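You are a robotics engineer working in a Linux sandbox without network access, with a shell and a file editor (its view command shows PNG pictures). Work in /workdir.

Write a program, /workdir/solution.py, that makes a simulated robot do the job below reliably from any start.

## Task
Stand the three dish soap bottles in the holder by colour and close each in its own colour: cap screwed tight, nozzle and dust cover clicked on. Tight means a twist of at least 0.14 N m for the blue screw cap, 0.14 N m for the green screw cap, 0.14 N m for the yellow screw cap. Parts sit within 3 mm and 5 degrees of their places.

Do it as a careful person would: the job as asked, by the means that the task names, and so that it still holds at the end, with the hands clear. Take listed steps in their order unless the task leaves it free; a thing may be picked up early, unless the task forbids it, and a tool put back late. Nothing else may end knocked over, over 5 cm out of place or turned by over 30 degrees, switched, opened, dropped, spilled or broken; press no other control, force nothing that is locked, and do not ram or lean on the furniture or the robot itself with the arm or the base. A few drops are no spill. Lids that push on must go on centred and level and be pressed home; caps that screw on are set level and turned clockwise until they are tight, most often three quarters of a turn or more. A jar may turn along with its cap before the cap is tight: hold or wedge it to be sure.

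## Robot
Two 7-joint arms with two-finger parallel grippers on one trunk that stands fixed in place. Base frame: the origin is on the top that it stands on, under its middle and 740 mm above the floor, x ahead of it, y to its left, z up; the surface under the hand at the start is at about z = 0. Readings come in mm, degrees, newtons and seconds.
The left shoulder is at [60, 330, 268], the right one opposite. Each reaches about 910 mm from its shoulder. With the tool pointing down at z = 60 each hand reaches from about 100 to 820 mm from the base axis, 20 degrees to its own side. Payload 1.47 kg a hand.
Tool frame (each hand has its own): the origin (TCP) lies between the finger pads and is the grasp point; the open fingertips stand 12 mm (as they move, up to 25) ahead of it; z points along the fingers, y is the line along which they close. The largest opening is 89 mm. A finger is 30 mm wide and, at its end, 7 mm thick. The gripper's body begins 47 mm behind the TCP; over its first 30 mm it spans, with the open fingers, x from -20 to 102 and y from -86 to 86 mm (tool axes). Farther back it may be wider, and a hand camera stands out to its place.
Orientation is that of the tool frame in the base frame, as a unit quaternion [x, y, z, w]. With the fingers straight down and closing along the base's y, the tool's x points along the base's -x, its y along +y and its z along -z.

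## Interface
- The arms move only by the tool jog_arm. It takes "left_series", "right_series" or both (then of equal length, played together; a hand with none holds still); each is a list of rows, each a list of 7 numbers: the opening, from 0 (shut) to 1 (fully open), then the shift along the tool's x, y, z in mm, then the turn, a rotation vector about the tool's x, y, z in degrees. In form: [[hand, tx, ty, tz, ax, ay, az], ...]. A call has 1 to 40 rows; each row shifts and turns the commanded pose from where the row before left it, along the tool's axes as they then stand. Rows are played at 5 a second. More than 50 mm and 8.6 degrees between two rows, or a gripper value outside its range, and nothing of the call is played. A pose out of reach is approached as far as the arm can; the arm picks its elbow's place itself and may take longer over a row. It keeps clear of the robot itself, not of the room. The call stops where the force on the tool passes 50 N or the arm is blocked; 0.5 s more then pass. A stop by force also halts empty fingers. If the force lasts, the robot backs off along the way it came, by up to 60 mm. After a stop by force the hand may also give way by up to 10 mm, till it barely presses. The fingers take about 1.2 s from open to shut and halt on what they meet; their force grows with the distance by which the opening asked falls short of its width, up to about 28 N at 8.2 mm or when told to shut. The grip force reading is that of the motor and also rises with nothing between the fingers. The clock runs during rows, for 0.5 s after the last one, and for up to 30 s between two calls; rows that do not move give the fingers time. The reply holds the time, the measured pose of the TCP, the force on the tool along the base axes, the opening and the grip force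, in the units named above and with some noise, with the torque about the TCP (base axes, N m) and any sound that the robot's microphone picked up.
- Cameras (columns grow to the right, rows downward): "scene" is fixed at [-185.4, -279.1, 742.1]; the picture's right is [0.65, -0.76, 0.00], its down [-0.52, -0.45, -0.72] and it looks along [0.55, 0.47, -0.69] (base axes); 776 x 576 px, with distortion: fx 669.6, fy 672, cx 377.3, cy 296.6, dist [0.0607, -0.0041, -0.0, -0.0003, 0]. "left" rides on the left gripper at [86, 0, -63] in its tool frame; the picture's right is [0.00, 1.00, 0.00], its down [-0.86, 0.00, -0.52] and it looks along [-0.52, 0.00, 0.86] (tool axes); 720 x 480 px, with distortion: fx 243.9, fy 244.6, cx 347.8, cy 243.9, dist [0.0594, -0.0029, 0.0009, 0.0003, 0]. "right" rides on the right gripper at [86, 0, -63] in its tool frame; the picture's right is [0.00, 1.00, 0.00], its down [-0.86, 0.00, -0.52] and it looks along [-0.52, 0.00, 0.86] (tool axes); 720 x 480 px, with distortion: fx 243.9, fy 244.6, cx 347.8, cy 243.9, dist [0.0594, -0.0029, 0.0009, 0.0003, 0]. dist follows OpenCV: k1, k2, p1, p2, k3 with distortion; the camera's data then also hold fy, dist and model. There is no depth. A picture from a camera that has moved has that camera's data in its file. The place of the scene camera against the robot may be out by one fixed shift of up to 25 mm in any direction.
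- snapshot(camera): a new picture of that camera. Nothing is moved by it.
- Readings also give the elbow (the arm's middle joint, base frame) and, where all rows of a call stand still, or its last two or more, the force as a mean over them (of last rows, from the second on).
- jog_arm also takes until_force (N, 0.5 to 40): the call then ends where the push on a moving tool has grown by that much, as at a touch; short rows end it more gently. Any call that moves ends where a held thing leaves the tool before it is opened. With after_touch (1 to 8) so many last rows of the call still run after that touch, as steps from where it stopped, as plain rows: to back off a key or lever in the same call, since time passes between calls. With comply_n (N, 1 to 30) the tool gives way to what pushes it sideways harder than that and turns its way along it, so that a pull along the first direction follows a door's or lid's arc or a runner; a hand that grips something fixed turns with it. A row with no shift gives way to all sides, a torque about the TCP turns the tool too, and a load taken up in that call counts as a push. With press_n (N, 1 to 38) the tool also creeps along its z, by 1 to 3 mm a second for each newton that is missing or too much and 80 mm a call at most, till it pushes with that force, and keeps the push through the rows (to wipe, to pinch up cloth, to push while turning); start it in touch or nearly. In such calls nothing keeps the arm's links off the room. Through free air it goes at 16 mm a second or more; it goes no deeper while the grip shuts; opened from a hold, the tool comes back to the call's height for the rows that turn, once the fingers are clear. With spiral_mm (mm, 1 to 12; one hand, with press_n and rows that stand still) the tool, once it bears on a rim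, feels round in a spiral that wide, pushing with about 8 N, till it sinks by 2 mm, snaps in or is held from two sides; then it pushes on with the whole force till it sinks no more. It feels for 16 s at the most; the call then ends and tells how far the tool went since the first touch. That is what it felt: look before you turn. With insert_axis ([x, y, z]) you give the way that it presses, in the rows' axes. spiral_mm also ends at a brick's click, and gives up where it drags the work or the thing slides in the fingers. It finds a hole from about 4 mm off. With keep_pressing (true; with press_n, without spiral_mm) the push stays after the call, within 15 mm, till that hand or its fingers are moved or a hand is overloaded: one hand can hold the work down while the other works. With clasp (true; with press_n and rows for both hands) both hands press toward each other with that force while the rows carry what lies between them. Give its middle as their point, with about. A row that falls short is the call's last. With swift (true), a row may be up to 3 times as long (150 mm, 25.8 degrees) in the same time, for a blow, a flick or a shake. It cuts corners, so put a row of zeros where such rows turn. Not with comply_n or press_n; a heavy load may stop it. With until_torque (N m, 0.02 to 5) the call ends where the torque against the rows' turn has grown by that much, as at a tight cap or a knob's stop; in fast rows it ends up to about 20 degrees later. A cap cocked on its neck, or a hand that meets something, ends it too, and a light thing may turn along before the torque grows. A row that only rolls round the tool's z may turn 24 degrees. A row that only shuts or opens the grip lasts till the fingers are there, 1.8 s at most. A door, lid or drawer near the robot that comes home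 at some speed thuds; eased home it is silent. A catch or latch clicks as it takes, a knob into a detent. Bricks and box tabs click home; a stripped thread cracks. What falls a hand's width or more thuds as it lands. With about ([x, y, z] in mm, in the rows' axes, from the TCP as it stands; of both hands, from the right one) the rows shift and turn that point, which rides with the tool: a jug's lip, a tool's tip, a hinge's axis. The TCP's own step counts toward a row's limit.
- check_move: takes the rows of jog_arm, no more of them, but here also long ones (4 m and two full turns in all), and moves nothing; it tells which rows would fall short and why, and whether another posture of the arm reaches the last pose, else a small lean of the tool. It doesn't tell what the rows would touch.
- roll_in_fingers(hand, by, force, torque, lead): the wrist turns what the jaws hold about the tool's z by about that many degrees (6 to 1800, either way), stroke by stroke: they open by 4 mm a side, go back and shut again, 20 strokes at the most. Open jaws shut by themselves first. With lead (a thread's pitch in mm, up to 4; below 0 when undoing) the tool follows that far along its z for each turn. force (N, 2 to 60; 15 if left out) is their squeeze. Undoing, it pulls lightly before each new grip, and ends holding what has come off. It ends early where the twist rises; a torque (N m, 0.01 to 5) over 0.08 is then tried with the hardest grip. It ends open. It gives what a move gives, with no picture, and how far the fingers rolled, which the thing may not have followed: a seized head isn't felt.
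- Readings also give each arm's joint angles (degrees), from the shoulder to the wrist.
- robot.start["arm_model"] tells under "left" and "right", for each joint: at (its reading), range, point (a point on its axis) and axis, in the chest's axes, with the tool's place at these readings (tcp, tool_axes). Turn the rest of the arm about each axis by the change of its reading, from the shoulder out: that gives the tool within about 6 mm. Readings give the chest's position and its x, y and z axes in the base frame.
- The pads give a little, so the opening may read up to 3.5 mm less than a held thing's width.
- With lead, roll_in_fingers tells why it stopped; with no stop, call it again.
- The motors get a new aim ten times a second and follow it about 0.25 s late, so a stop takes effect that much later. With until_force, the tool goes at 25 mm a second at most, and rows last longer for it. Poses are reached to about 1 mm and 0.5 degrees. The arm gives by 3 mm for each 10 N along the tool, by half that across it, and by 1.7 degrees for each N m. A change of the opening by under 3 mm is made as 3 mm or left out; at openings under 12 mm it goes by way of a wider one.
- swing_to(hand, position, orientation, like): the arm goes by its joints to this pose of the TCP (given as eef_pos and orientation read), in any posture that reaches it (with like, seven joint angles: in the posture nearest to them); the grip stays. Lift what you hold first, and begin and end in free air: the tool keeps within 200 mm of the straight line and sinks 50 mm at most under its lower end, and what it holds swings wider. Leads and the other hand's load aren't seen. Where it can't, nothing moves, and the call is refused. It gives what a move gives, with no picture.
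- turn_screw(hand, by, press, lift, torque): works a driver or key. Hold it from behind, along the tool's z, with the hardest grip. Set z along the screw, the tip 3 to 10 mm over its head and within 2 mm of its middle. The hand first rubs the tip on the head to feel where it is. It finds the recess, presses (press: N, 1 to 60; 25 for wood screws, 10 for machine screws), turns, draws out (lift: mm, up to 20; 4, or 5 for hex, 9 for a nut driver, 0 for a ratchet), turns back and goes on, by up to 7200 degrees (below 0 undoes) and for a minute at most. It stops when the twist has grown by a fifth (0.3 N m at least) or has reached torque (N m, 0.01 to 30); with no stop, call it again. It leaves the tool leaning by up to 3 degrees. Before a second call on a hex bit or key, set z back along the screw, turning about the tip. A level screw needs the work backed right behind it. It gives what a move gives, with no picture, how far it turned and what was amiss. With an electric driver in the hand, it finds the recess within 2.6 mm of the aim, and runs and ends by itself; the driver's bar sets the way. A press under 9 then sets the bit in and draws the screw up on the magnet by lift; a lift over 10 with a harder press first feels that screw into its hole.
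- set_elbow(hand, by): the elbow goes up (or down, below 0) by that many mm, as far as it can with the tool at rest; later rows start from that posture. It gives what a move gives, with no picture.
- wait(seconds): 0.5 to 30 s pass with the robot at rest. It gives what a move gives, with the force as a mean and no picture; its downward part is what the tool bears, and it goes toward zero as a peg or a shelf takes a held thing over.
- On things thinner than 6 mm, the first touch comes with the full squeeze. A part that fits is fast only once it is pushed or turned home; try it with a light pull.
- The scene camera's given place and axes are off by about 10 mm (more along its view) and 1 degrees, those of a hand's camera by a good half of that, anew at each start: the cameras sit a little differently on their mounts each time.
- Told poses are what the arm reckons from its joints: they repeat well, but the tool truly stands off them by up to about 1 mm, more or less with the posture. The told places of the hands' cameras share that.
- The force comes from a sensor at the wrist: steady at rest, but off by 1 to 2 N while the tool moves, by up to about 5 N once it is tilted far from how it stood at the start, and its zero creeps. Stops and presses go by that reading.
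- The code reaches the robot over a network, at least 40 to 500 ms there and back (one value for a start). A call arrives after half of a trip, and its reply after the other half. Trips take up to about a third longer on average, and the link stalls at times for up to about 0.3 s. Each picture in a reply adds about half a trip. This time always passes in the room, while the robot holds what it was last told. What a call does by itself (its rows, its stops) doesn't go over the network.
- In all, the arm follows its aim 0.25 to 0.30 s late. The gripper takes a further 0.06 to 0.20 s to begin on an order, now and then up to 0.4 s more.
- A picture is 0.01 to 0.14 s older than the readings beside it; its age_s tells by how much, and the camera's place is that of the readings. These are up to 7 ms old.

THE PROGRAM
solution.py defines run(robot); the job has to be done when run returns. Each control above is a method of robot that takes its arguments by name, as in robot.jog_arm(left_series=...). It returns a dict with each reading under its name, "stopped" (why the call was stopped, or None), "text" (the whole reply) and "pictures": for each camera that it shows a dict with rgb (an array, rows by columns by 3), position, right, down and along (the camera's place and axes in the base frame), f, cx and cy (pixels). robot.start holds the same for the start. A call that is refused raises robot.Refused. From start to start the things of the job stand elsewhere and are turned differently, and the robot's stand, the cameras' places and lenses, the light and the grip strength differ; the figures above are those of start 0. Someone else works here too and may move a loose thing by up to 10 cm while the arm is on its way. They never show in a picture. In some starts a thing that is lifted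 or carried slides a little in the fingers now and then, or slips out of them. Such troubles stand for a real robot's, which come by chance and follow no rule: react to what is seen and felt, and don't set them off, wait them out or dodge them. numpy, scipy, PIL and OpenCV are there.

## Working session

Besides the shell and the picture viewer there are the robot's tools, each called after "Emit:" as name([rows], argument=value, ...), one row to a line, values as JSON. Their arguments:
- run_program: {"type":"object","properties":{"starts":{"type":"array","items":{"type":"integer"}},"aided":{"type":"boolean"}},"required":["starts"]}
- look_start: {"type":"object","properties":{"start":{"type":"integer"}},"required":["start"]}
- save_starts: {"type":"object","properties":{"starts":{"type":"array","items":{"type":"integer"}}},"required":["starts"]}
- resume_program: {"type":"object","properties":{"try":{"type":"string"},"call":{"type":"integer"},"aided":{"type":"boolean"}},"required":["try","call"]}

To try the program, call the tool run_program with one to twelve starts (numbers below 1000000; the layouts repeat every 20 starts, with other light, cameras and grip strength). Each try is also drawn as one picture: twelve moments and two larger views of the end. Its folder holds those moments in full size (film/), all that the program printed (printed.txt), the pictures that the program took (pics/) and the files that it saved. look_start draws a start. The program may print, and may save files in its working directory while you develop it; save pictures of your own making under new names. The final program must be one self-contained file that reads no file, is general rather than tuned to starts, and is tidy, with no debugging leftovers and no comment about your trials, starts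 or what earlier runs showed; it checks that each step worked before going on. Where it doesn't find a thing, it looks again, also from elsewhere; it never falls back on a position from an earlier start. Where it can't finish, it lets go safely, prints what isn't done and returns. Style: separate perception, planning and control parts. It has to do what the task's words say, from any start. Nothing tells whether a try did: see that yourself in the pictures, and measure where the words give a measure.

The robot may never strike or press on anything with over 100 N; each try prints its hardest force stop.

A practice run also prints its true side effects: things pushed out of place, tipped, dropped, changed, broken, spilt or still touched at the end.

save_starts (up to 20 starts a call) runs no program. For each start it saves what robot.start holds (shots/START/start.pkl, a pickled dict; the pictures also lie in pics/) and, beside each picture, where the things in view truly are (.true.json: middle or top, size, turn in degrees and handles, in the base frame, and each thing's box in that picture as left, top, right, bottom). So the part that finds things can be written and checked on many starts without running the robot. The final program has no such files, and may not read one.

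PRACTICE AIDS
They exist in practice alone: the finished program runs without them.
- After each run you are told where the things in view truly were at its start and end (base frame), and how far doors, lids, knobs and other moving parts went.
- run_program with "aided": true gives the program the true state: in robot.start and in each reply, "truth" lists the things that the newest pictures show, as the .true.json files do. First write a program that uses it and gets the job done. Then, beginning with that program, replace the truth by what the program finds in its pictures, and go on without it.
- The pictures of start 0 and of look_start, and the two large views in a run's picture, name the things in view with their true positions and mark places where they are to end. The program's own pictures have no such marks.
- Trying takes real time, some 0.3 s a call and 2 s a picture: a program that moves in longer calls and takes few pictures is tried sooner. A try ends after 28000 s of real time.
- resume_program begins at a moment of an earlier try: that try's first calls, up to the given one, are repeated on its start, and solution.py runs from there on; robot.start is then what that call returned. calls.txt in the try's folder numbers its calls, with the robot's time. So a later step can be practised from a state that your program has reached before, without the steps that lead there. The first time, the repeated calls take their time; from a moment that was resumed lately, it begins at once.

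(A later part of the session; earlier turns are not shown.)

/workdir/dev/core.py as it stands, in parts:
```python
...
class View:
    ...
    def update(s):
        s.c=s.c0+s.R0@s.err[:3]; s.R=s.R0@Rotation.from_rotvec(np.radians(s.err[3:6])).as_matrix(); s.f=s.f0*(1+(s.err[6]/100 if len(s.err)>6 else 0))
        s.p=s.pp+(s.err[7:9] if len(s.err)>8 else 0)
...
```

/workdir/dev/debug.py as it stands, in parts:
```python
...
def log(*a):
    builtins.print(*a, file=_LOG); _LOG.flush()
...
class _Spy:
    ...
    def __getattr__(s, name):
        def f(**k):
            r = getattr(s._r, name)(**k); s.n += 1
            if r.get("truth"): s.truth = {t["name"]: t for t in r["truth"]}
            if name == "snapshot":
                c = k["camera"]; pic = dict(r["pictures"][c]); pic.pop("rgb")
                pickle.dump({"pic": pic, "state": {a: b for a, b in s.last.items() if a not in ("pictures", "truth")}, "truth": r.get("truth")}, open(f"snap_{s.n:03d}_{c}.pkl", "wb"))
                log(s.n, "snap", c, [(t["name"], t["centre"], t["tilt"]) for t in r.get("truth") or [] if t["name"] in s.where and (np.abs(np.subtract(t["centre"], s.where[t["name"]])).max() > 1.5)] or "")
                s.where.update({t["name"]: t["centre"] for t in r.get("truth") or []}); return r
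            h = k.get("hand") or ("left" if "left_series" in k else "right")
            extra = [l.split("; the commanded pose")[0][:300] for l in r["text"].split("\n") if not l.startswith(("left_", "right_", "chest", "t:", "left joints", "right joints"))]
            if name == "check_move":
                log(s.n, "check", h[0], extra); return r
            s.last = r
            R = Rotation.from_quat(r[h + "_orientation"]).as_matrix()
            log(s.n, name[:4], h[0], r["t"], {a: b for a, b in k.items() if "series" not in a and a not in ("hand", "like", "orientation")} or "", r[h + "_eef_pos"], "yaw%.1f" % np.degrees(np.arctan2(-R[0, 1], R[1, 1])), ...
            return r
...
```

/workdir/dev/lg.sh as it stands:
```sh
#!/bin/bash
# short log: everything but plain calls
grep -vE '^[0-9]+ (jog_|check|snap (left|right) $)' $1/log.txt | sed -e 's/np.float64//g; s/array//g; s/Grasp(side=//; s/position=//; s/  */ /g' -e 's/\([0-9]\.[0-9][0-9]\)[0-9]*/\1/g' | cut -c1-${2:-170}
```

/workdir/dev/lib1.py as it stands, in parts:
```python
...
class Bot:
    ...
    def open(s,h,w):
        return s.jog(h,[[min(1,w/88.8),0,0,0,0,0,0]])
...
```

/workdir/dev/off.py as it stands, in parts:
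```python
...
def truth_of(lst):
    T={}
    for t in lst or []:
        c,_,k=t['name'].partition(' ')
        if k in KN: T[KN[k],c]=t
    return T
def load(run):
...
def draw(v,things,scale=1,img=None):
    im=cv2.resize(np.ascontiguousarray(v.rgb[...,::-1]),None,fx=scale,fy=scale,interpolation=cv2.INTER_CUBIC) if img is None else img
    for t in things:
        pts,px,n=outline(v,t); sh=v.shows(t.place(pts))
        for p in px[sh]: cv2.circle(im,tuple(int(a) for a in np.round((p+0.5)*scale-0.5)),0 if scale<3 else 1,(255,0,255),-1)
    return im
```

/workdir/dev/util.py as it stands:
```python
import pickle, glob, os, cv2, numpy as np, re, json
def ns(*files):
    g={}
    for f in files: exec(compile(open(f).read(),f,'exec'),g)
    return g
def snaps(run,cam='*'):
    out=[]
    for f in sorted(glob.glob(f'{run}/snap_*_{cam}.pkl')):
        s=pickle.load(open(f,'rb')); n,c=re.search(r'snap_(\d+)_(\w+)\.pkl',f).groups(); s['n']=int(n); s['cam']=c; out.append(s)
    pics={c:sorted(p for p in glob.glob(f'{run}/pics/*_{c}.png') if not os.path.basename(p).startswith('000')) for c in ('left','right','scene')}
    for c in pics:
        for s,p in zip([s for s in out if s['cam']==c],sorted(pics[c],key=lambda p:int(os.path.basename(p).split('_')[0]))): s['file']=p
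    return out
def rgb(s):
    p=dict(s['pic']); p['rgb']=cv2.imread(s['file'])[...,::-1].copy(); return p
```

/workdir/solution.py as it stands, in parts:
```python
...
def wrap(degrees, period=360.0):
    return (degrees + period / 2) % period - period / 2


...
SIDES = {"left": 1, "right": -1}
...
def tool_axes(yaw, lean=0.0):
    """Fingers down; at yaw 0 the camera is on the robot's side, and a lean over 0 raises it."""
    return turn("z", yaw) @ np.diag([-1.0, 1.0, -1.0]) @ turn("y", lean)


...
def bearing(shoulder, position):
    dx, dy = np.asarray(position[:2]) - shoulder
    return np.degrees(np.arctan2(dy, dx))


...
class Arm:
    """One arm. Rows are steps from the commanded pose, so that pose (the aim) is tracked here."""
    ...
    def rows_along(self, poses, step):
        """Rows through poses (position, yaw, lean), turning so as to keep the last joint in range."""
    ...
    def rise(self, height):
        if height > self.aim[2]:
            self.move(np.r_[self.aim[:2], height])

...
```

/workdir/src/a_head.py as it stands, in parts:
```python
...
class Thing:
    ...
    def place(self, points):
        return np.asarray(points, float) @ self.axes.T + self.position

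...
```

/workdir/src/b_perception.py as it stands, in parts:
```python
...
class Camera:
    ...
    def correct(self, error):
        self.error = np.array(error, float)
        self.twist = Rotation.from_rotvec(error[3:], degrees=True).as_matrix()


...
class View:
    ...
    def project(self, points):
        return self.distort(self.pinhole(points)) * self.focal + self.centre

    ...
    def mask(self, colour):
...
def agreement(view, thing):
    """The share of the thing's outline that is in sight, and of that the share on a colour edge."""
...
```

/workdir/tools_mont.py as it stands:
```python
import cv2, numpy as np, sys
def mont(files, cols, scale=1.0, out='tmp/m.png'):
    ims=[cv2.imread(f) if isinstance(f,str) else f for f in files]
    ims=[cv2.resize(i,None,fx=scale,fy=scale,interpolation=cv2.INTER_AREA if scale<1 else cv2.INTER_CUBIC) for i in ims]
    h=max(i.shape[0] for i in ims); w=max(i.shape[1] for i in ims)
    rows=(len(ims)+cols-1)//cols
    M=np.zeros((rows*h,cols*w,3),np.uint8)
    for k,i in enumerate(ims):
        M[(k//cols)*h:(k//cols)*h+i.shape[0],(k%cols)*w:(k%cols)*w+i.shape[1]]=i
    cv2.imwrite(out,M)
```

```bash
cd /workdir && sed -i 's/if t\["name"\] in s.where and/if t["name"] in s.where and t["name"] != "leaflet" and/' dev/debug.py; grep "real time" runs/014_start*/log.txt; cat > tmp/t.py <<'EOF'
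exec(open('dev/off.py').read())
st,cams,V,T=load('runs/014_start0')
cams['left'].correct([1.4,3,4.8,-0.2,0,0.4]); cams['right'].correct([6.7,-0.6,-0.9,-0.7,0.4,-0.3])
A={v.n:v for v in V['left']+V['right']}; print(sorted(A))
ims=[]
for n,k,c,p in [(111,'cap','green',(430.5,-167.9)),(114,'cap','green',(430.8,-167.9)),(116,'cap','green',(430.8,-167.9)),(118,'cap','green',None),(168,'nozzle','green',(89.3,108.6)),(171,'nozzle','green',(89.4,109.2)),(225,'nozzle','yellow',(287.9,-45.2)),(151,'nozzle','blue',(164,-100.9)),(153,'nozzle','blue',(164,-100.9)),(155,'nozzle','blue',None)]:
    v=A[n]; th=Thing(k,c,(*p,0)) if p else Thing(k,c,v.tool_position-[0,0,30])
    q=v.project(th.place([0,0,5])); im=draw(v,[th],3)
    m=cv2.resize(v.mask(c),None,fx=3,fy=3,interpolation=cv2.INTER_NEAREST); cv2.drawContours(im,cv2.findContours(m,cv2.RETR_LIST,cv2.CHAIN_APPROX_NONE)[0],-1,(255,255,255),1)
    im=cv2.getRectSubPix(im,(360,420),(float(q[0]*3),float(q[1]*3))); cv2.putText(im,'%d %.2f'%(n,agreement(v,th)[1]),(5,20),0,0.6,(0,0,255),2); ims.append(im)
mont(ims,5,1,'tmp/m.png')
EOF
python3 tmp/t.py
```

```text
runs/014_start0/log.txt:real time 1041 cpu 18
runs/014_start5/log.txt:real time 1302 cpu 21
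[3, 5, 7, 9, 11, 13, 15, 17, 20, 22, 24, 26, 28, 30, 32, 34, 37, 40, 42, 44, 56, 59, 61, 63, 74, 77, 79, 81, 92, 95, 97, 99, 111, 114, 116, 118, 130, 133, 135, 137, 148, 151, 153, 155, 168, 171, 173, 175, 177, 180, 183, 185, 187, 189, 192, 195, 197, 199, 201, 204, 207, 209, 211, 213, 216, 219, 222, 225, 227, 229, 231, 234, 237, 240, 242, 244, 247, 250, 252, 254, 256, 259, 262, 265, 268, 270, 272, 286, 288, 290, 292, 295, 297, 299, 301, 304, 306, 308, 310, 313, 317, 320, 322, 324]
```

View /workdir/tmp/m.png

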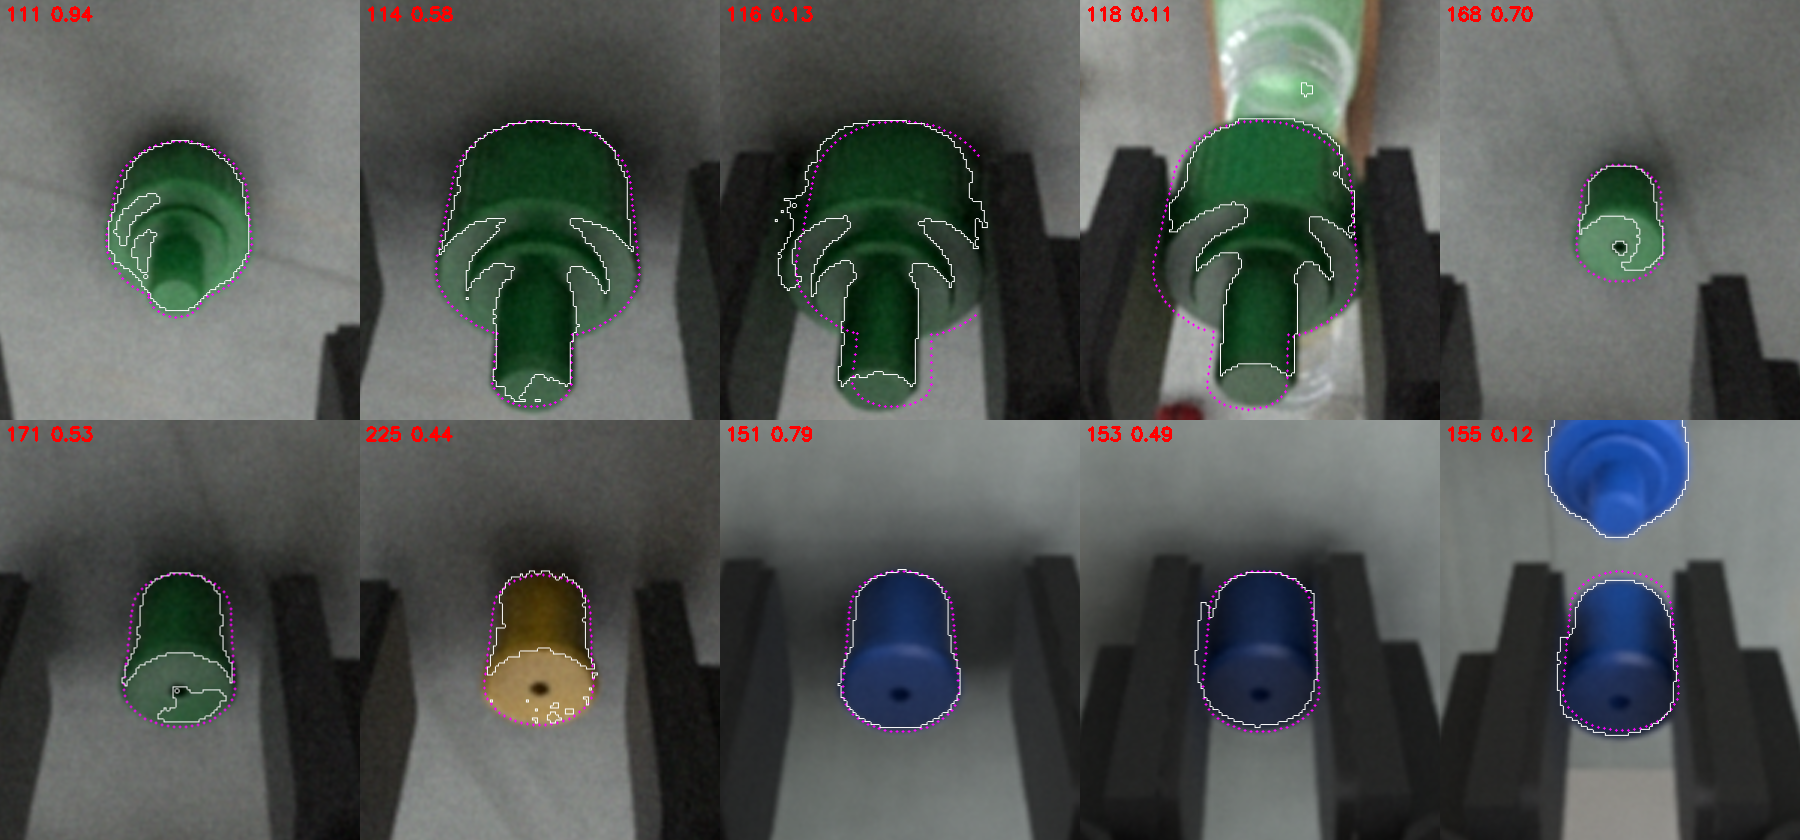

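```bash
cd /workdir && for r in runs/014_start0 runs/014_start5; do grep -B3 "didn't get" $r/log.txt | cut -c1-420; done; grep -A12 "===== cover yellow" runs/014_start5/log.txt | head -14 | cut -c1-620; dev/lg.sh runs/014_start5 | grep -E "^(tap|top|pushed|cap at)" | tr '\n' '|'; dev/lg.sh runs/014_start0 | grep -E "^(tap|top|pushed|cap at)" | tail -8| tr '\n' '|'
```

```text
SETBACK nozzle yellow it isn't where it was
===== nozzle yellow
238 jog_ r 628.3  [377.4, -231.3, 334.5] yaw179.7 F [-0.2, 0.3, -0.1] Tz -0.02 w 34.8 0.1 q [78, -43, -41, 124, -26, 90, 46] 
SETBACK nozzle yellow the right arm didn't get through
--
grasp Grasp(side='right', position=array([224.6,  80.6,  32. ]), yaw=250, lean=0, opening=44, clearance=np.float64(54.0), cost=np.float64(0.38944580521683286))
282 check r ['every row is in reach']
283 jog_ r 714.6  [228.5, 84.0, 69.9] yaw-110.4 F [-0.5, 0.2, 0.2] Tz -0.01 w 44.0 0.1 q [120, 17, -52, 133, 22, 38, -18] 
SETBACK cover green the right arm didn't get through
298 jog_ r 711.0  [342.7, 86.7, 217.9] yaw-90.3 F [-0.1, -0.8, -0.1] Tz 0.01 w 0.0 14.1 q [102, 10, -49, 111, 8, 62, -40] 
===== cover green
299 jog_ r 716.5  [340.3, -599.8, 372.5] yaw179.8 F [-0.1, -0.8, -0.1] Tz 0.01 w 0.0 14.4 q [56, -59, -53, 105, -46, 111, 0] 
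SETBACK cover green the right arm didn't get through
--
321 jog_ l 756.3 {'until_force': 24} [345.5, -3.2, 201.0] yaw90.2 F [0.1, 1.0, 1.6] Tz 0.02 w 0.0 17.1 q [1, -7, 47, 127, 5, 57, -44] ['stopped in row 13 (left hand): the force on the tool changed by as much as was asked']
top cover green 3.0
322 jog_ l 757.5  [344.7, -3.1, 217.4] yaw90.2 F [0.4, 0.4, 0.0] Tz 0.01 w 0.0 16.5 q [2, -9, 46, 125, 6, 60, -45] 
SETBACK cover green the left arm didn't get through
===== cover yellow
grasp Grasp(side='right', position=array([ 71.5, 202.8,  32. ]), yaw=110, lean=0, opening=44, clearance=np.float64(100.0), cost=np.float64(22.29014988182407))
416 check r ['right hand would fall short: row 27, 28 (row 27: the arm would meet the other arm; short by 87.0 mm and 0.0 degrees; no clear posture reaches the last pose from here; it does with the tool turned by [-5.0, 14.0, 0.0] degrees about the base axes)']
grasp Grasp(side='right', position=array([ 71.5, 202.8,  32. ]), yaw=70, lean=0, opening=44, clearance=np.float64(100.0), cost=np.float64(25.256081860128454))
417 check r ['right hand would fall short: row 22, 23 (row 22: the arm would meet the other arm; short by 129.0 mm and 0.0 degrees; no clear posture reaches the last pose from here; it does with the tool turned by [-6.0, 14.0, 0.0] degrees about the base axes)']
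grasp Grasp(side='right', position=array([ 71.5, 202.8,  32. ]), yaw=120, lean=0, opening=44, clearance=np.float64(100.0), cost=np.float64(26.474363180339903))
418 check r ['right hand would fall short: row 28, 29 (row 28: the arm would meet the other arm; short by 96.0 mm and 0.0 degrees; no clear posture reaches the last pose from here; it does with the tool turned by [-7.0, 13.0, 0.0] degrees about the base axes)']
grasp Grasp(side='right', position=array([ 71.5, 202.8,  32. ]), yaw=60, lean=0, opening=44, clearance=np.float64(100.0), cost=np.float64(28.5069643805371))
419 check r ['right hand would fall short: row 21, 22 (row 21: the arm would meet the other arm; short by 132.0 mm and 0.0 degrees; no clear posture reaches the last pose from here; it does with the tool turned by [-4.0, 15.0, 0.0] degrees about the base axes)']
grasp Grasp(side='right', position=array([ 71.5, 202.8,  32. ]), yaw=130, lean=0, opening=44, clearance=np.float64(100.0), cost=np.float64(29.992622887305807))
420 check r ['right hand would fall short: row 28, 29, 30 (row 28: joint 7 at its end (1 is at the shoulder); short by 4.0 mm and 3.0 degrees; no clear posture reaches the last pose from here; it does with the tool turned by [10.0, -12.0, 0.0] degrees about the base axes)']
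grasp Grasp(side='right', position=array([ 71.5, 202.8,  32. ]), yaw=50, lean=0, opening=44, clearance=np.float64(100.0), cost=np.float64(32.01816887760778))
421 check r ['right hand would fall short: row 19, 20 (row 19: the arm would meet the other arm; short by 132.0 mm and 0.0 degrees; no clear posture reaches the last pose from here; it does with the tool turned by [10.0, 11.0, 0.0] degrees about the base axes)']
--
tap bottle [0. 0.] foot 8.4 off [0.2 0.1]|top bottle blue 0.2|tap bottle [0. 0.] foot 38.8 off [ 1.7 -0.7]|tap bottle [-1.5 -2.6] foot 37.0 off [ 0.3 -3.1]|tap bottle [ 1.5 -2.6] foot 39.1 off [ 3.5 -3.9]|tap bottle [3. 0.] foot 39.2 off [ 4.7 -1.1]|tap bottle [1.5 2.6] foot 39.2 off [3.4 1.6]|tap bottle [-1.5 2.6] foot 7.7 off [-0.6 0.9]|top bottle green 0.4|tap bottle [0. 0.] foot 35.3 off [ 0.7 -0.7]|tap bottle [-1.5 -2.6] foot 37.9 off [-0.8 -3.2]|tap bottle [ 1.5 -2.6] foot 39.7 off [ 2.1 -4.3]|tap bottle [3. 0.] foot 39.7 off [ 4.3 -1.6]|tap bottle [1.5 2.6] foot 7.9 off [0.9 0.7]|top bottle yellow 0.3|tap cap [0. 0.] foot 132.0 off [ 0.1 -0.8]|top cap blue 0.2|tap cap [0. 0.] foot 135.0 off [ 0.1 -1.5]|top cap green 0.8|tap cap [0. 0.] foot 134.9 off [-0.5 0.3]|top cap yellow 0.8|cap at [ 0.3 -0.2 -22. ] ((1.0), (0.93))|tap nozzle [0. 0.] foot 162.3 off [0.2 0.2]|pushed 151.8|top nozzle blue 0.6|cap at [ 0.2 -0.1 -22. ] ((1.0), (0.86))|tap nozzle [0. 0.] foot 166.2 off [ 2.6 -1.8]|tap nozzle [-0.9 -1.6] foot 166.4 off [ 2. -2.8]|tap nozzle [ 0.9 -1.6] foot 166.2 off [ 3.7 -2.7]|tap nozzle [1.8 0. ] foot 164.9 off [ 4.8 -1.2]|tap nozzle [0.9 1.6] foot 164.9 off [3.5 0.1]|tap nozzle [-0.9 1.6] foot 161.1 off [ 1.6 -0. ]|pushed 153.8|top nozzle yellow -0.1|cap at [ -0. -0.4 -19. ] ((1.0), (0.73))|tap cover [0. 0.] foot 149.9 off [2.3 0.4]|pushed 149.8|top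 cover blue 0.0|cap at [ -0.1 -0.2 -19. ] ((1.0), (0.97))|tap cover [0. 0.] foot 152.5 off [ 2.8 -0.7]|tap cover [-0.9 -1.6] foot 149.5 off [ 2. -2.5]|pushed 149.7|top cover green 3.0|top cover blue -0.2|cap at [ 0.1 -0.1 -19. ] ((1.0), (0.86))|tap cover [0. 0.] foot 151.7 off [-2.7 -0.2]|tap cover [-0.9 -1.6] foot 151.7 off [-3.8 -1.6]|tap cover [ 0.9 -1.6] foot 151.6 off [-2.1 -1.9]|tap cover [1.8 0. ] foot 149.3 off [-1.1 0.1]|pushed 148.2|top cover yellow -0.8|
```

```bash
cd /workdir && cat > tmp/t.py <<'EOF'
exec(open('dev/off.py').read())
for n in range(20):
    T={}
    for f in glob.glob(f'shots/{n}/**/*.true.json',recursive=True):
        j=json.load(open(f)); j=j if isinstance(j,list) else j.get('things',j)
        T.update(truth_of(j))
    print(n,len(T),[(k[0][:3],k[1][0],int(t['centre'][0]),int(t['centre'][1])) for k,t in T.items() if t['centre'][0]<135 or np.hypot(t['centre'][0]-60,abs(t['centre'][1])-330)<190])
EOF
python3 tmp/t.py
cat > dev/reach_job.py <<'EOF'
def like(arm,p,yaw):
    b=bearing(arm.shoulder,p)
    return [float(v) for v in (-arm.sign*b,-20,0,120,0,80,wrap(arm.sign*(yaw-b)-180))]
def swing(arm,p,yaw,lean=0):
    R=tool_axes(yaw,lean)
    arm.readings=arm.robot.swing_to(hand=arm.side,position=[float(v) for v in p],orientation=Rotation.from_matrix(R).as_quat().tolist(),like=like(arm,p,yaw))
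    arm.aim,arm.aim_axes=np.array(p,float),R
def chk(arm,poses):
    rows=np.array(arm.rows_along(poses,150))
    t=arm.robot._r.check_move(**{f"{arm.side}_series": rows[:40].tolist()})["text"]
    if "every row" in t: return "."
    return ("o" if "other arm" in t else "7" if "joint 7" in t else "j" if "joint" in t else "x"), t
def run(robot):
    A={s:Arm(robot,s) for s in SIDES}; L,R=A['left'],A['right']
    for a in A.values():
        a.rise(360); swing(a,(340,600*a.sign,380),180)
    seen=set()
    for park in [(340,600,380),(480,620,380),(60,680,380),(560,400,400)]:
        swing(L,park,180+bearing(L.shoulder,park)); log('park',park)
        swing(R,(260,100,340),200)
        for p in [(34,180),(72,203),(62,211),(48,150)]:
            for lean in (0,20,-20,35):
                o=''
                for yaw in range(0,360,30):
                    c=chk(R,[(np.array([200,p[1]-40,340.]),yaw,lean),(np.array([200,p[1]-40,90.]),yaw,lean),(np.r_[p,90.],yaw,lean),(np.r_[p,30.],yaw,lean)]); o+=c[0]
                    if c[0]=='x' and len(seen)<3: seen.add(c[1]); log(c[1])
                log('R',p,lean,o)
        swing(R,(340,-600,380),180)
    swing(L,(260,130,340),130); seen=set()
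    for p in [(34,180),(72,203),(62,211),(48,150),(170,293),(90,109)]:
        for lean in (0,20,-20,35):
            o=''
            for yaw in range(0,360,30):
                c=chk(L,[(np.array([200,130,340.]),yaw,lean),(np.array([200,130,90.]),yaw,lean),(np.r_[p,90.],yaw,lean),(np.r_[p,30.],yaw,lean)]); o+=c[0]
                if c[0] in 'xj' and len(seen)<4 and yaw==90: seen.add(c[1]); log(c[1])
            log('L',p,lean,o)
EOF
cat src/[a-d]_*.py dev/reach_job.py dev/debug.py > solution.py
```

```text
0 12 [('noz', 'g', 90, 109)]
1 12 [('cap', 'b', 207, 314), ('noz', 'g', 126, 31)]
2 11 [('noz', 'b', 72, -123), ('noz', 'g', 100, 123), ('cov', 'g', 121, 49), ('cap', 'y', 184, 201), ('cov', 'y', 34, 180)]
3 12 [('noz', 'b', 235, -265)]
4 12 [('cap', 'b', 186, 284)]
5 12 [('cap', 'b', 188, 242), ('cov', 'y', 72, 203)]
6 12 []
7 11 [('cap', 'b', 235, 273)]
8 12 [('cov', 'b', 117, 49)]
9 12 [('cap', 'b', 170, 293)]
10 12 [('cov', 'y', 48, 150)]
11 12 [('bot', 'y', 197, 312), ('cap', 'g', 102, -124), ('noz', 'g', 99, 88)]
12 12 []
13 12 [('cap', 'b', 200, 279), ('cap', 'g', 124, -152), ('cov', 'y', 124, 232)]
14 11 [('cap', 'b', 220, 284)]
15 12 [('cap', 'b', 238, 278), ('cov', 'b', 97, 0)]
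16 11 [('cap', 'b', 222, 288)]
17 12 [('cov', 'y', 189, 209)]
18 12 [('cap', 'b', 62, 211)]
19 12 [('cov', 'y', 169, 301)]
```

Emit:
run_program(starts=[5])

```text
start 5: the program ran to its end; ended at 200 s after 1073 calls; force stops 0; side effects: none; picture: runs/015_start5/film.png
truly, at the start (base frame, mm): blue dish soap bottle middle [467.0, -231.0, 69.0], turned -8.0 degrees; green dish soap bottle middle [368.0, 208.0, 69.0], turned -82.0 degrees; yellow dish soap bottle middle [300.0, 255.0, 69.0], turned -169.0 degrees; blue screw cap middle [188.0, 242.0, 18.0], turned -153.0 degrees; blue nozzle middle [243.0, -205.0, 9.0], turned -125.0 degrees; blue dust cover middle [209.0, 52.0, 13.0], turned 94.0 degrees; green screw cap middle [279.0, -268.0, 18.0], turned 163.0 degrees; green nozzle middle [233.0, 150.0, 9.0], turned 119.0 degrees; green dust cover middle [197.0, -65.0, 13.0], turned 42.0 degrees; yellow screw cap middle [302.0, 161.0, 18.0], turned -158.0 degrees; yellow nozzle middle [263.0, -72.0, 9.0], turned -127.0 degrees; yellow dust cover middle [72.0, 203.0, 13.0], turned 14.0 degrees; leaflet middle [556.0, 46.0, 133.0], turned -83.0 degrees; pump barrel middle [360.0, -335.0, 42.0], turned -90.0 degrees; ball cage middle [270.0, -335.0, 9.0], turned -90.0 degrees; gasket middle [337.0, -425.0, 19.0], turned -90.0 degrees
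truly, at the end (base frame, mm): blue dish soap bottle middle [467.0, -231.0, 69.0], turned -8.0 degrees; green dish soap bottle middle [368.0, 208.0, 69.0], turned -82.0 degrees; yellow dish soap bottle middle [300.0, 255.0, 69.0], turned -169.0 degrees; blue screw cap middle [188.0, 242.0, 18.0], turned -153.0 degrees; blue nozzle middle [243.0, -205.0, 9.0], turned -125.0 degrees; blue dust cover middle [209.0, 52.0, 13.0], turned 94.0 degrees; green screw cap middle [279.0, -268.0, 18.0], turned 163.0 degrees; green nozzle middle [233.0, 150.0, 9.0], turned 119.0 degrees; green dust cover middle [197.0, -65.0, 13.0], turned 42.0 degrees; yellow screw cap middle [302.0, 161.0, 18.0], turned -158.0 degrees; yellow nozzle middle [263.0, -72.0, 9.0], turned -127.0 degrees; yellow dust cover middle [72.0, 203.0, 13.0], turned 14.0 degrees; piston middle [360.0, -660.0, 38.0], turned -90.0 degrees; leaflet middle [569.0, -590.0, 133.0], turned -90.0 degrees; leaflet middle [556.0, 46.0, 133.0], turned -83.0 degrees; gasket middle [337.0, -425.0, 19.0], turned -90.0 degrees
```

```bash
cd /workdir && cut -c1-330 runs/015_start5/log.txt | grep -vE "^(R|L) " ; grep -E "^(R|L|park) " runs/015_start5/log.txt | awk '/^park/{print; next}{printf "%s%s%s %3s %s  ", $1,$2,$3,$4,$5; if(++n%4==0) print ""}'; grep -h "commanded" runs/014_start5/calls.txt | head -2 | cut -c1-400
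```

```text
1 jog_ l 1.7  [440.4, 142.1, 360.1] yaw-0.0 F [0.1, -0.1, 0.0] Tz 0.0 w 88.8 0.1 q [40, -10, -12, 106, -2, 84, -152] 
2 swin l 4.7 {'position': [340.0, 600.0, 380.0]} [339.9, 600.3, 380.0] yaw-180.0 F [0.0, -0.4, -0.1] Tz 0.01 w 88.8 0.0 q [-42, -16, -2, 109, 0, 88, -44] 
3 jog_ r 6.3  [428.1, -174.0, 359.7] yaw-0.0 F [-0.1, -0.1, 0.0] Tz -0.01 w 88.8 0.0 q [82, -24, -47, 110, -17, 87, -141] 
4 swin r 9.7 {'position': [340.0, -600.0, 380.0]} [339.6, -600.2, 379.8] yaw-179.9 F [-0.1, 0.0, -0.1] Tz -0.01 w 88.8 0.0 q [-42, -17, -2, 109, 0, 87, -44] 
5 swin l 11.4 {'position': [340.0, 600.0, 380.0]} [339.8, 600.3, 379.7] yaw-136.0 F [-0.1, 0.0, 0.0] Tz 0.0 w 88.8 0.1 q [-43, -16, -1, 109, 0, 88, 0] 
park (340, 600, 380)
6 swin r 14.5 {'position': [260.0, 100.0, 340.0]} [259.2, 100.2, 339.7] yaw-160.0 F [-0.2, -0.1, 0.0] Tz 0.0 w 88.8 0.1 q [56, -1, 9, 100, 0, 81, 45] 
right hand would fall short: row 10 (row 10: the arm would meet the robot's body; short by 6.0 mm and 0.0 degrees; no clear posture reaches the last pose from here; it does with the tool turned by [14.0, 0.0, 5.0] degrees about the base axes)
right hand would fall short: row 27 (row 27: the arm would meet the robot's body; short by 6.0 mm and 0.0 degrees; no clear posture reaches the last pose from here; it does with the tool turned by [10.0, 11.0, 4.0] degrees about the base axes)
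right hand would fall short: row 21 (row 21: the arm would meet the robot's body; short by 54.0 mm and 0.0 degrees; another posture of the arm reaches the last pose)
7 swin r 45.5 {'position': [340.0, -600.0, 380.0]} [339.8, -600.0, 379.8] yaw179.9 F [0.0, -0.2, -0.1] Tz 0.0 w 88.8 0.0 q [-42, -16, -2, 109, 0, 88, -43] 
8 swin l 46.9 {'position': [480.0, 620.0, 380.0]} [480.5, 619.9, 380.0] yaw-145.6 F [-0.2, 0.4, 0.0] Tz 0.0 w 88.8 0.0 q [-37, 8, 3, 82, -1, 90, 0] 
park (480, 620, 380)
9 swin r 50.0 {'position': [260.0, 100.0, 340.0]} [259.5, 100.6, 340.2] yaw-160.1 F [-0.1, -0.1, 0.0] Tz 0.01 w 88.8 0.1 q [52, -1, 13, 99, 0, 82, 45] 
10 swin r 81.1 {'position': [340.0, -600.0, 380.0]} [340.3, -599.3, 380.0] yaw-179.9 F [-0.1, -0.1, 0.1] Tz 0.0 w 88.8 0.0 q [-42, -16, -2, 109, 0, 88, -44] 
11 swin l 83.7 {'position': [60.0, 680.0, 380.0]} [61.5, 680.1, 380.1] yaw-90.0 F [0.2, 0.2, 0.2] Tz 0.01 w 88.8 0.0 q [-87, -24, -2, 115, -1, 89, 1] 
park (60, 680, 380)
12 swin r 87.5 {'position': [260.0, 100.0, 340.0]} [260.6, 99.5, 340.0] yaw-160.0 F [-0.1, 0.1, 0.0] Tz 0.0 w 88.8 0.2 q [52, -1, 13, 100, 0, 82, 45] 
13 swin r 118.7 {'position': [340.0, -600.0, 380.0]} [339.9, -599.6, 379.9] yaw-179.9 F [0.0, -0.1, -0.1] Tz 0.01 w 88.8 0.1 q [-42, -16, -2, 109, -1, 88, -44] 
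14 swin l 121.1 {'position': [560.0, 400.0, 400.0]} [561.1, 399.7, 400.4] yaw-172.0 F [-0.2, 0.1, 0.2] Tz 0.01 w 88.8 0.0 q [-9, 8, 1, 79, 0, 93, 0] 
park (560, 400, 400)
15 swin r 124.8 {'position': [260.0, 100.0, 340.0]} [260.8, 99.7, 339.9] yaw-159.9 F [0.1, -0.2, 0.1] Tz 0.0 w 88.8 0.2 q [53, -1, 12, 100, 0, 81, 44] 
16 swin r 156.1 {'position': [340.0, -600.0, 380.0]} [340.7, -600.2, 380.0] yaw-180.0 F [-0.2, 0.0, 0.1] Tz -0.02 w 88.8 0.1 q [-42, -16, -1, 109, 0, 88, -44] 
17 swin l 158.0 {'position': [260.0, 130.0, 340.0]} [260.4, 130.3, 340.4] yaw130.1 F [0.0, -0.1, 0.1] Tz 0.01 w 88.8 0.1 q [44, -38, 1, 132, 0, 86, -5] 
left hand would fall short: row 10 (row 10: joint 2, 4 at its end (1 is at the shoulder); short by 51.0 mm and 0.0 degrees; another posture of the arm reaches the last pose)
left hand would fall short: row 11, 12, 13 (row 11: joint 4 at its end (1 is at the shoulder); short by 72.0 mm and 0.0 degrees; no clear posture reaches the last pose from here; it does with the tool turned by [15.0, 0.0, 0.0] degrees about the base axes)
left hand would fall short: row 12, 13, 14, 15 (row 12: joint 2, 4 at its end (1 is at the shoulder); short by 63.0 mm and 0.0 degrees; no clear posture reaches the last pose from here; it does with the tool turned by [21.0, 17.0, -12.0] degrees about the base axes)
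left hand would fall short: row 8, 9 (row 8: joint 2, 4 at its end (1 is at the shoulder); short by 30.0 mm and 0.0 degrees; another posture of the arm reaches the last pose)
real time 588 cpu 6
park (340, 600, 380)
R(34,180)   0 oooooooooooo  R(34,180)  20 oooooox.....  R(34,180) -20 x..x..oooooo  R(34,180)  35 xoooooo.xx..  
R(72,203)   0 oooooooooooo  R(72,203)  20 oooooooo.oo.  R(72,203) -20 oo...ooooooo  R(72,203)  35 oxxxoooo.x..  
R(62,211)   0 oooooooooooo  R(62,211)  20 oooooooooooo  R(62,211) -20 oo...ooooooo  R(62,211)  35 xxxxooooooox  
R(48,150)   0 ............  R(48,150)  20 .ooooo......  R(48,150) -20 ..xx...ooooo  R(48,150)  35 .ooooo.xxx..  
park (480, 620, 380)
R(34,180)   0 x....oo.xxo.  R(34,180)  20 oooooox.....  R(34,180) -20 x..x..oooooo  R(34,180)  35 xoooooo.xx..  
R(72,203)   0 oooooooooooo  R(72,203)  20 oooooooo.ooo  R(72,203) -20 oo...ooooooo  R(72,203)  35 oxxoooooooo.  
R(62,211)   0 oooooooooooo  R(62,211)  20 oooooooooooo  R(62,211) -20 oo...ooooooo  R(62,211)  35 xxxoooooooox  
R(48,150)   0 ............  R(48,150)  20 .oooo.......  R(48,150) -20 ..xx...oooo.  R(48,150)  35 .oooox.xxx..  
park (60, 680, 380)
R(34,180)   0 x.....x.ooo.  R(34,180)  20 oooooox.....  R(34,180) -20 o..x..oooooo  R(34,180)  35 xoooooo.xx..  
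R(72,203)   0 oooooooooooo  R(72,203)  20 oooooooo.oo.  R(72,203) -20 oo....oooooo  R(72,203)  35 xxxooooo.x..  
R(62,211)   0 oooooooooooo  R(62,211)  20 oooooooooooo  R(62,211) -20 oo...xoooooo  R(62,211)  35 xxxooooo.x.x  
R(48,150)   0 ............  R(48,150)  20 .ooooo......  R(48,150) -20 ..xx...ooooo  R(48,150)  35 .ooooo.xxx..  
park (560, 400, 400)
R(34,180)   0 oooooooooooo  R(34,180)  20 ooooooo.....  R(34,180) -20 o..x..oooooo  R(34,180)  35 xooooo..ox..  
R(72,203)   0 oooooooooooo  R(72,203)  20 oooooooo.ooo  R(72,203) -20 ooo.oooooooo  R(72,203)  35 xxxooooooooo  
R(62,211)   0 oooooooooooo  R(62,211)  20 oxoooooooooo  R(62,211) -20 oooooooxoooo  R(62,211)  35 oxxooooooooo  
R(48,150)   0 .....oo.....  R(48,150)  20 .ooooo......  R(48,150) -20 ..xx...ooooo  R(48,150)  35 .ooooo.xxx..  
L(34,180)   0 xjjjjjxjjjxj  L(34,180)  20 xjjjjjx...x.  L(34,180) -20 x.....xjjxxj  L(34,180)  35 xjjjxj..x...  
L(72,203)   0 jjjjjjjjjjxj  L(72,203)  20 xjjjjjxx.xx.  L(72,203) -20 xx....xjjxxj  L(72,203)  35 xxjjxjx...x.  
L(62,211)   0 jxjjjjxxjjxj  L(62,211)  20 xxjjjjxxxxxx  L(62,211) -20 xx...xxxjxxj  L(62,211)  35 xxjjxjxx..xx  
L(48,150)   0 ......xxjxx.  L(48,150)  20 .jjjjj......  L(48,150) -20 ..x....jjxxj  L(48,150)  35 .jjjxj..x...  
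L(170,293)   0 jjxjjjjjxjxx  L(170,293)  20 xxxjjjjxxxxx  L(170,293) -20 jxxxx..xxxxj  L(170,293)  35 .xxjxjjxxxx.  
L(90,109)   0 ..........x.  L(90,109)  20 ..jjj.......  L(90,109) -20 ..x.....jxx.  L(90,109)  35 ..xjxj.xx...  
```

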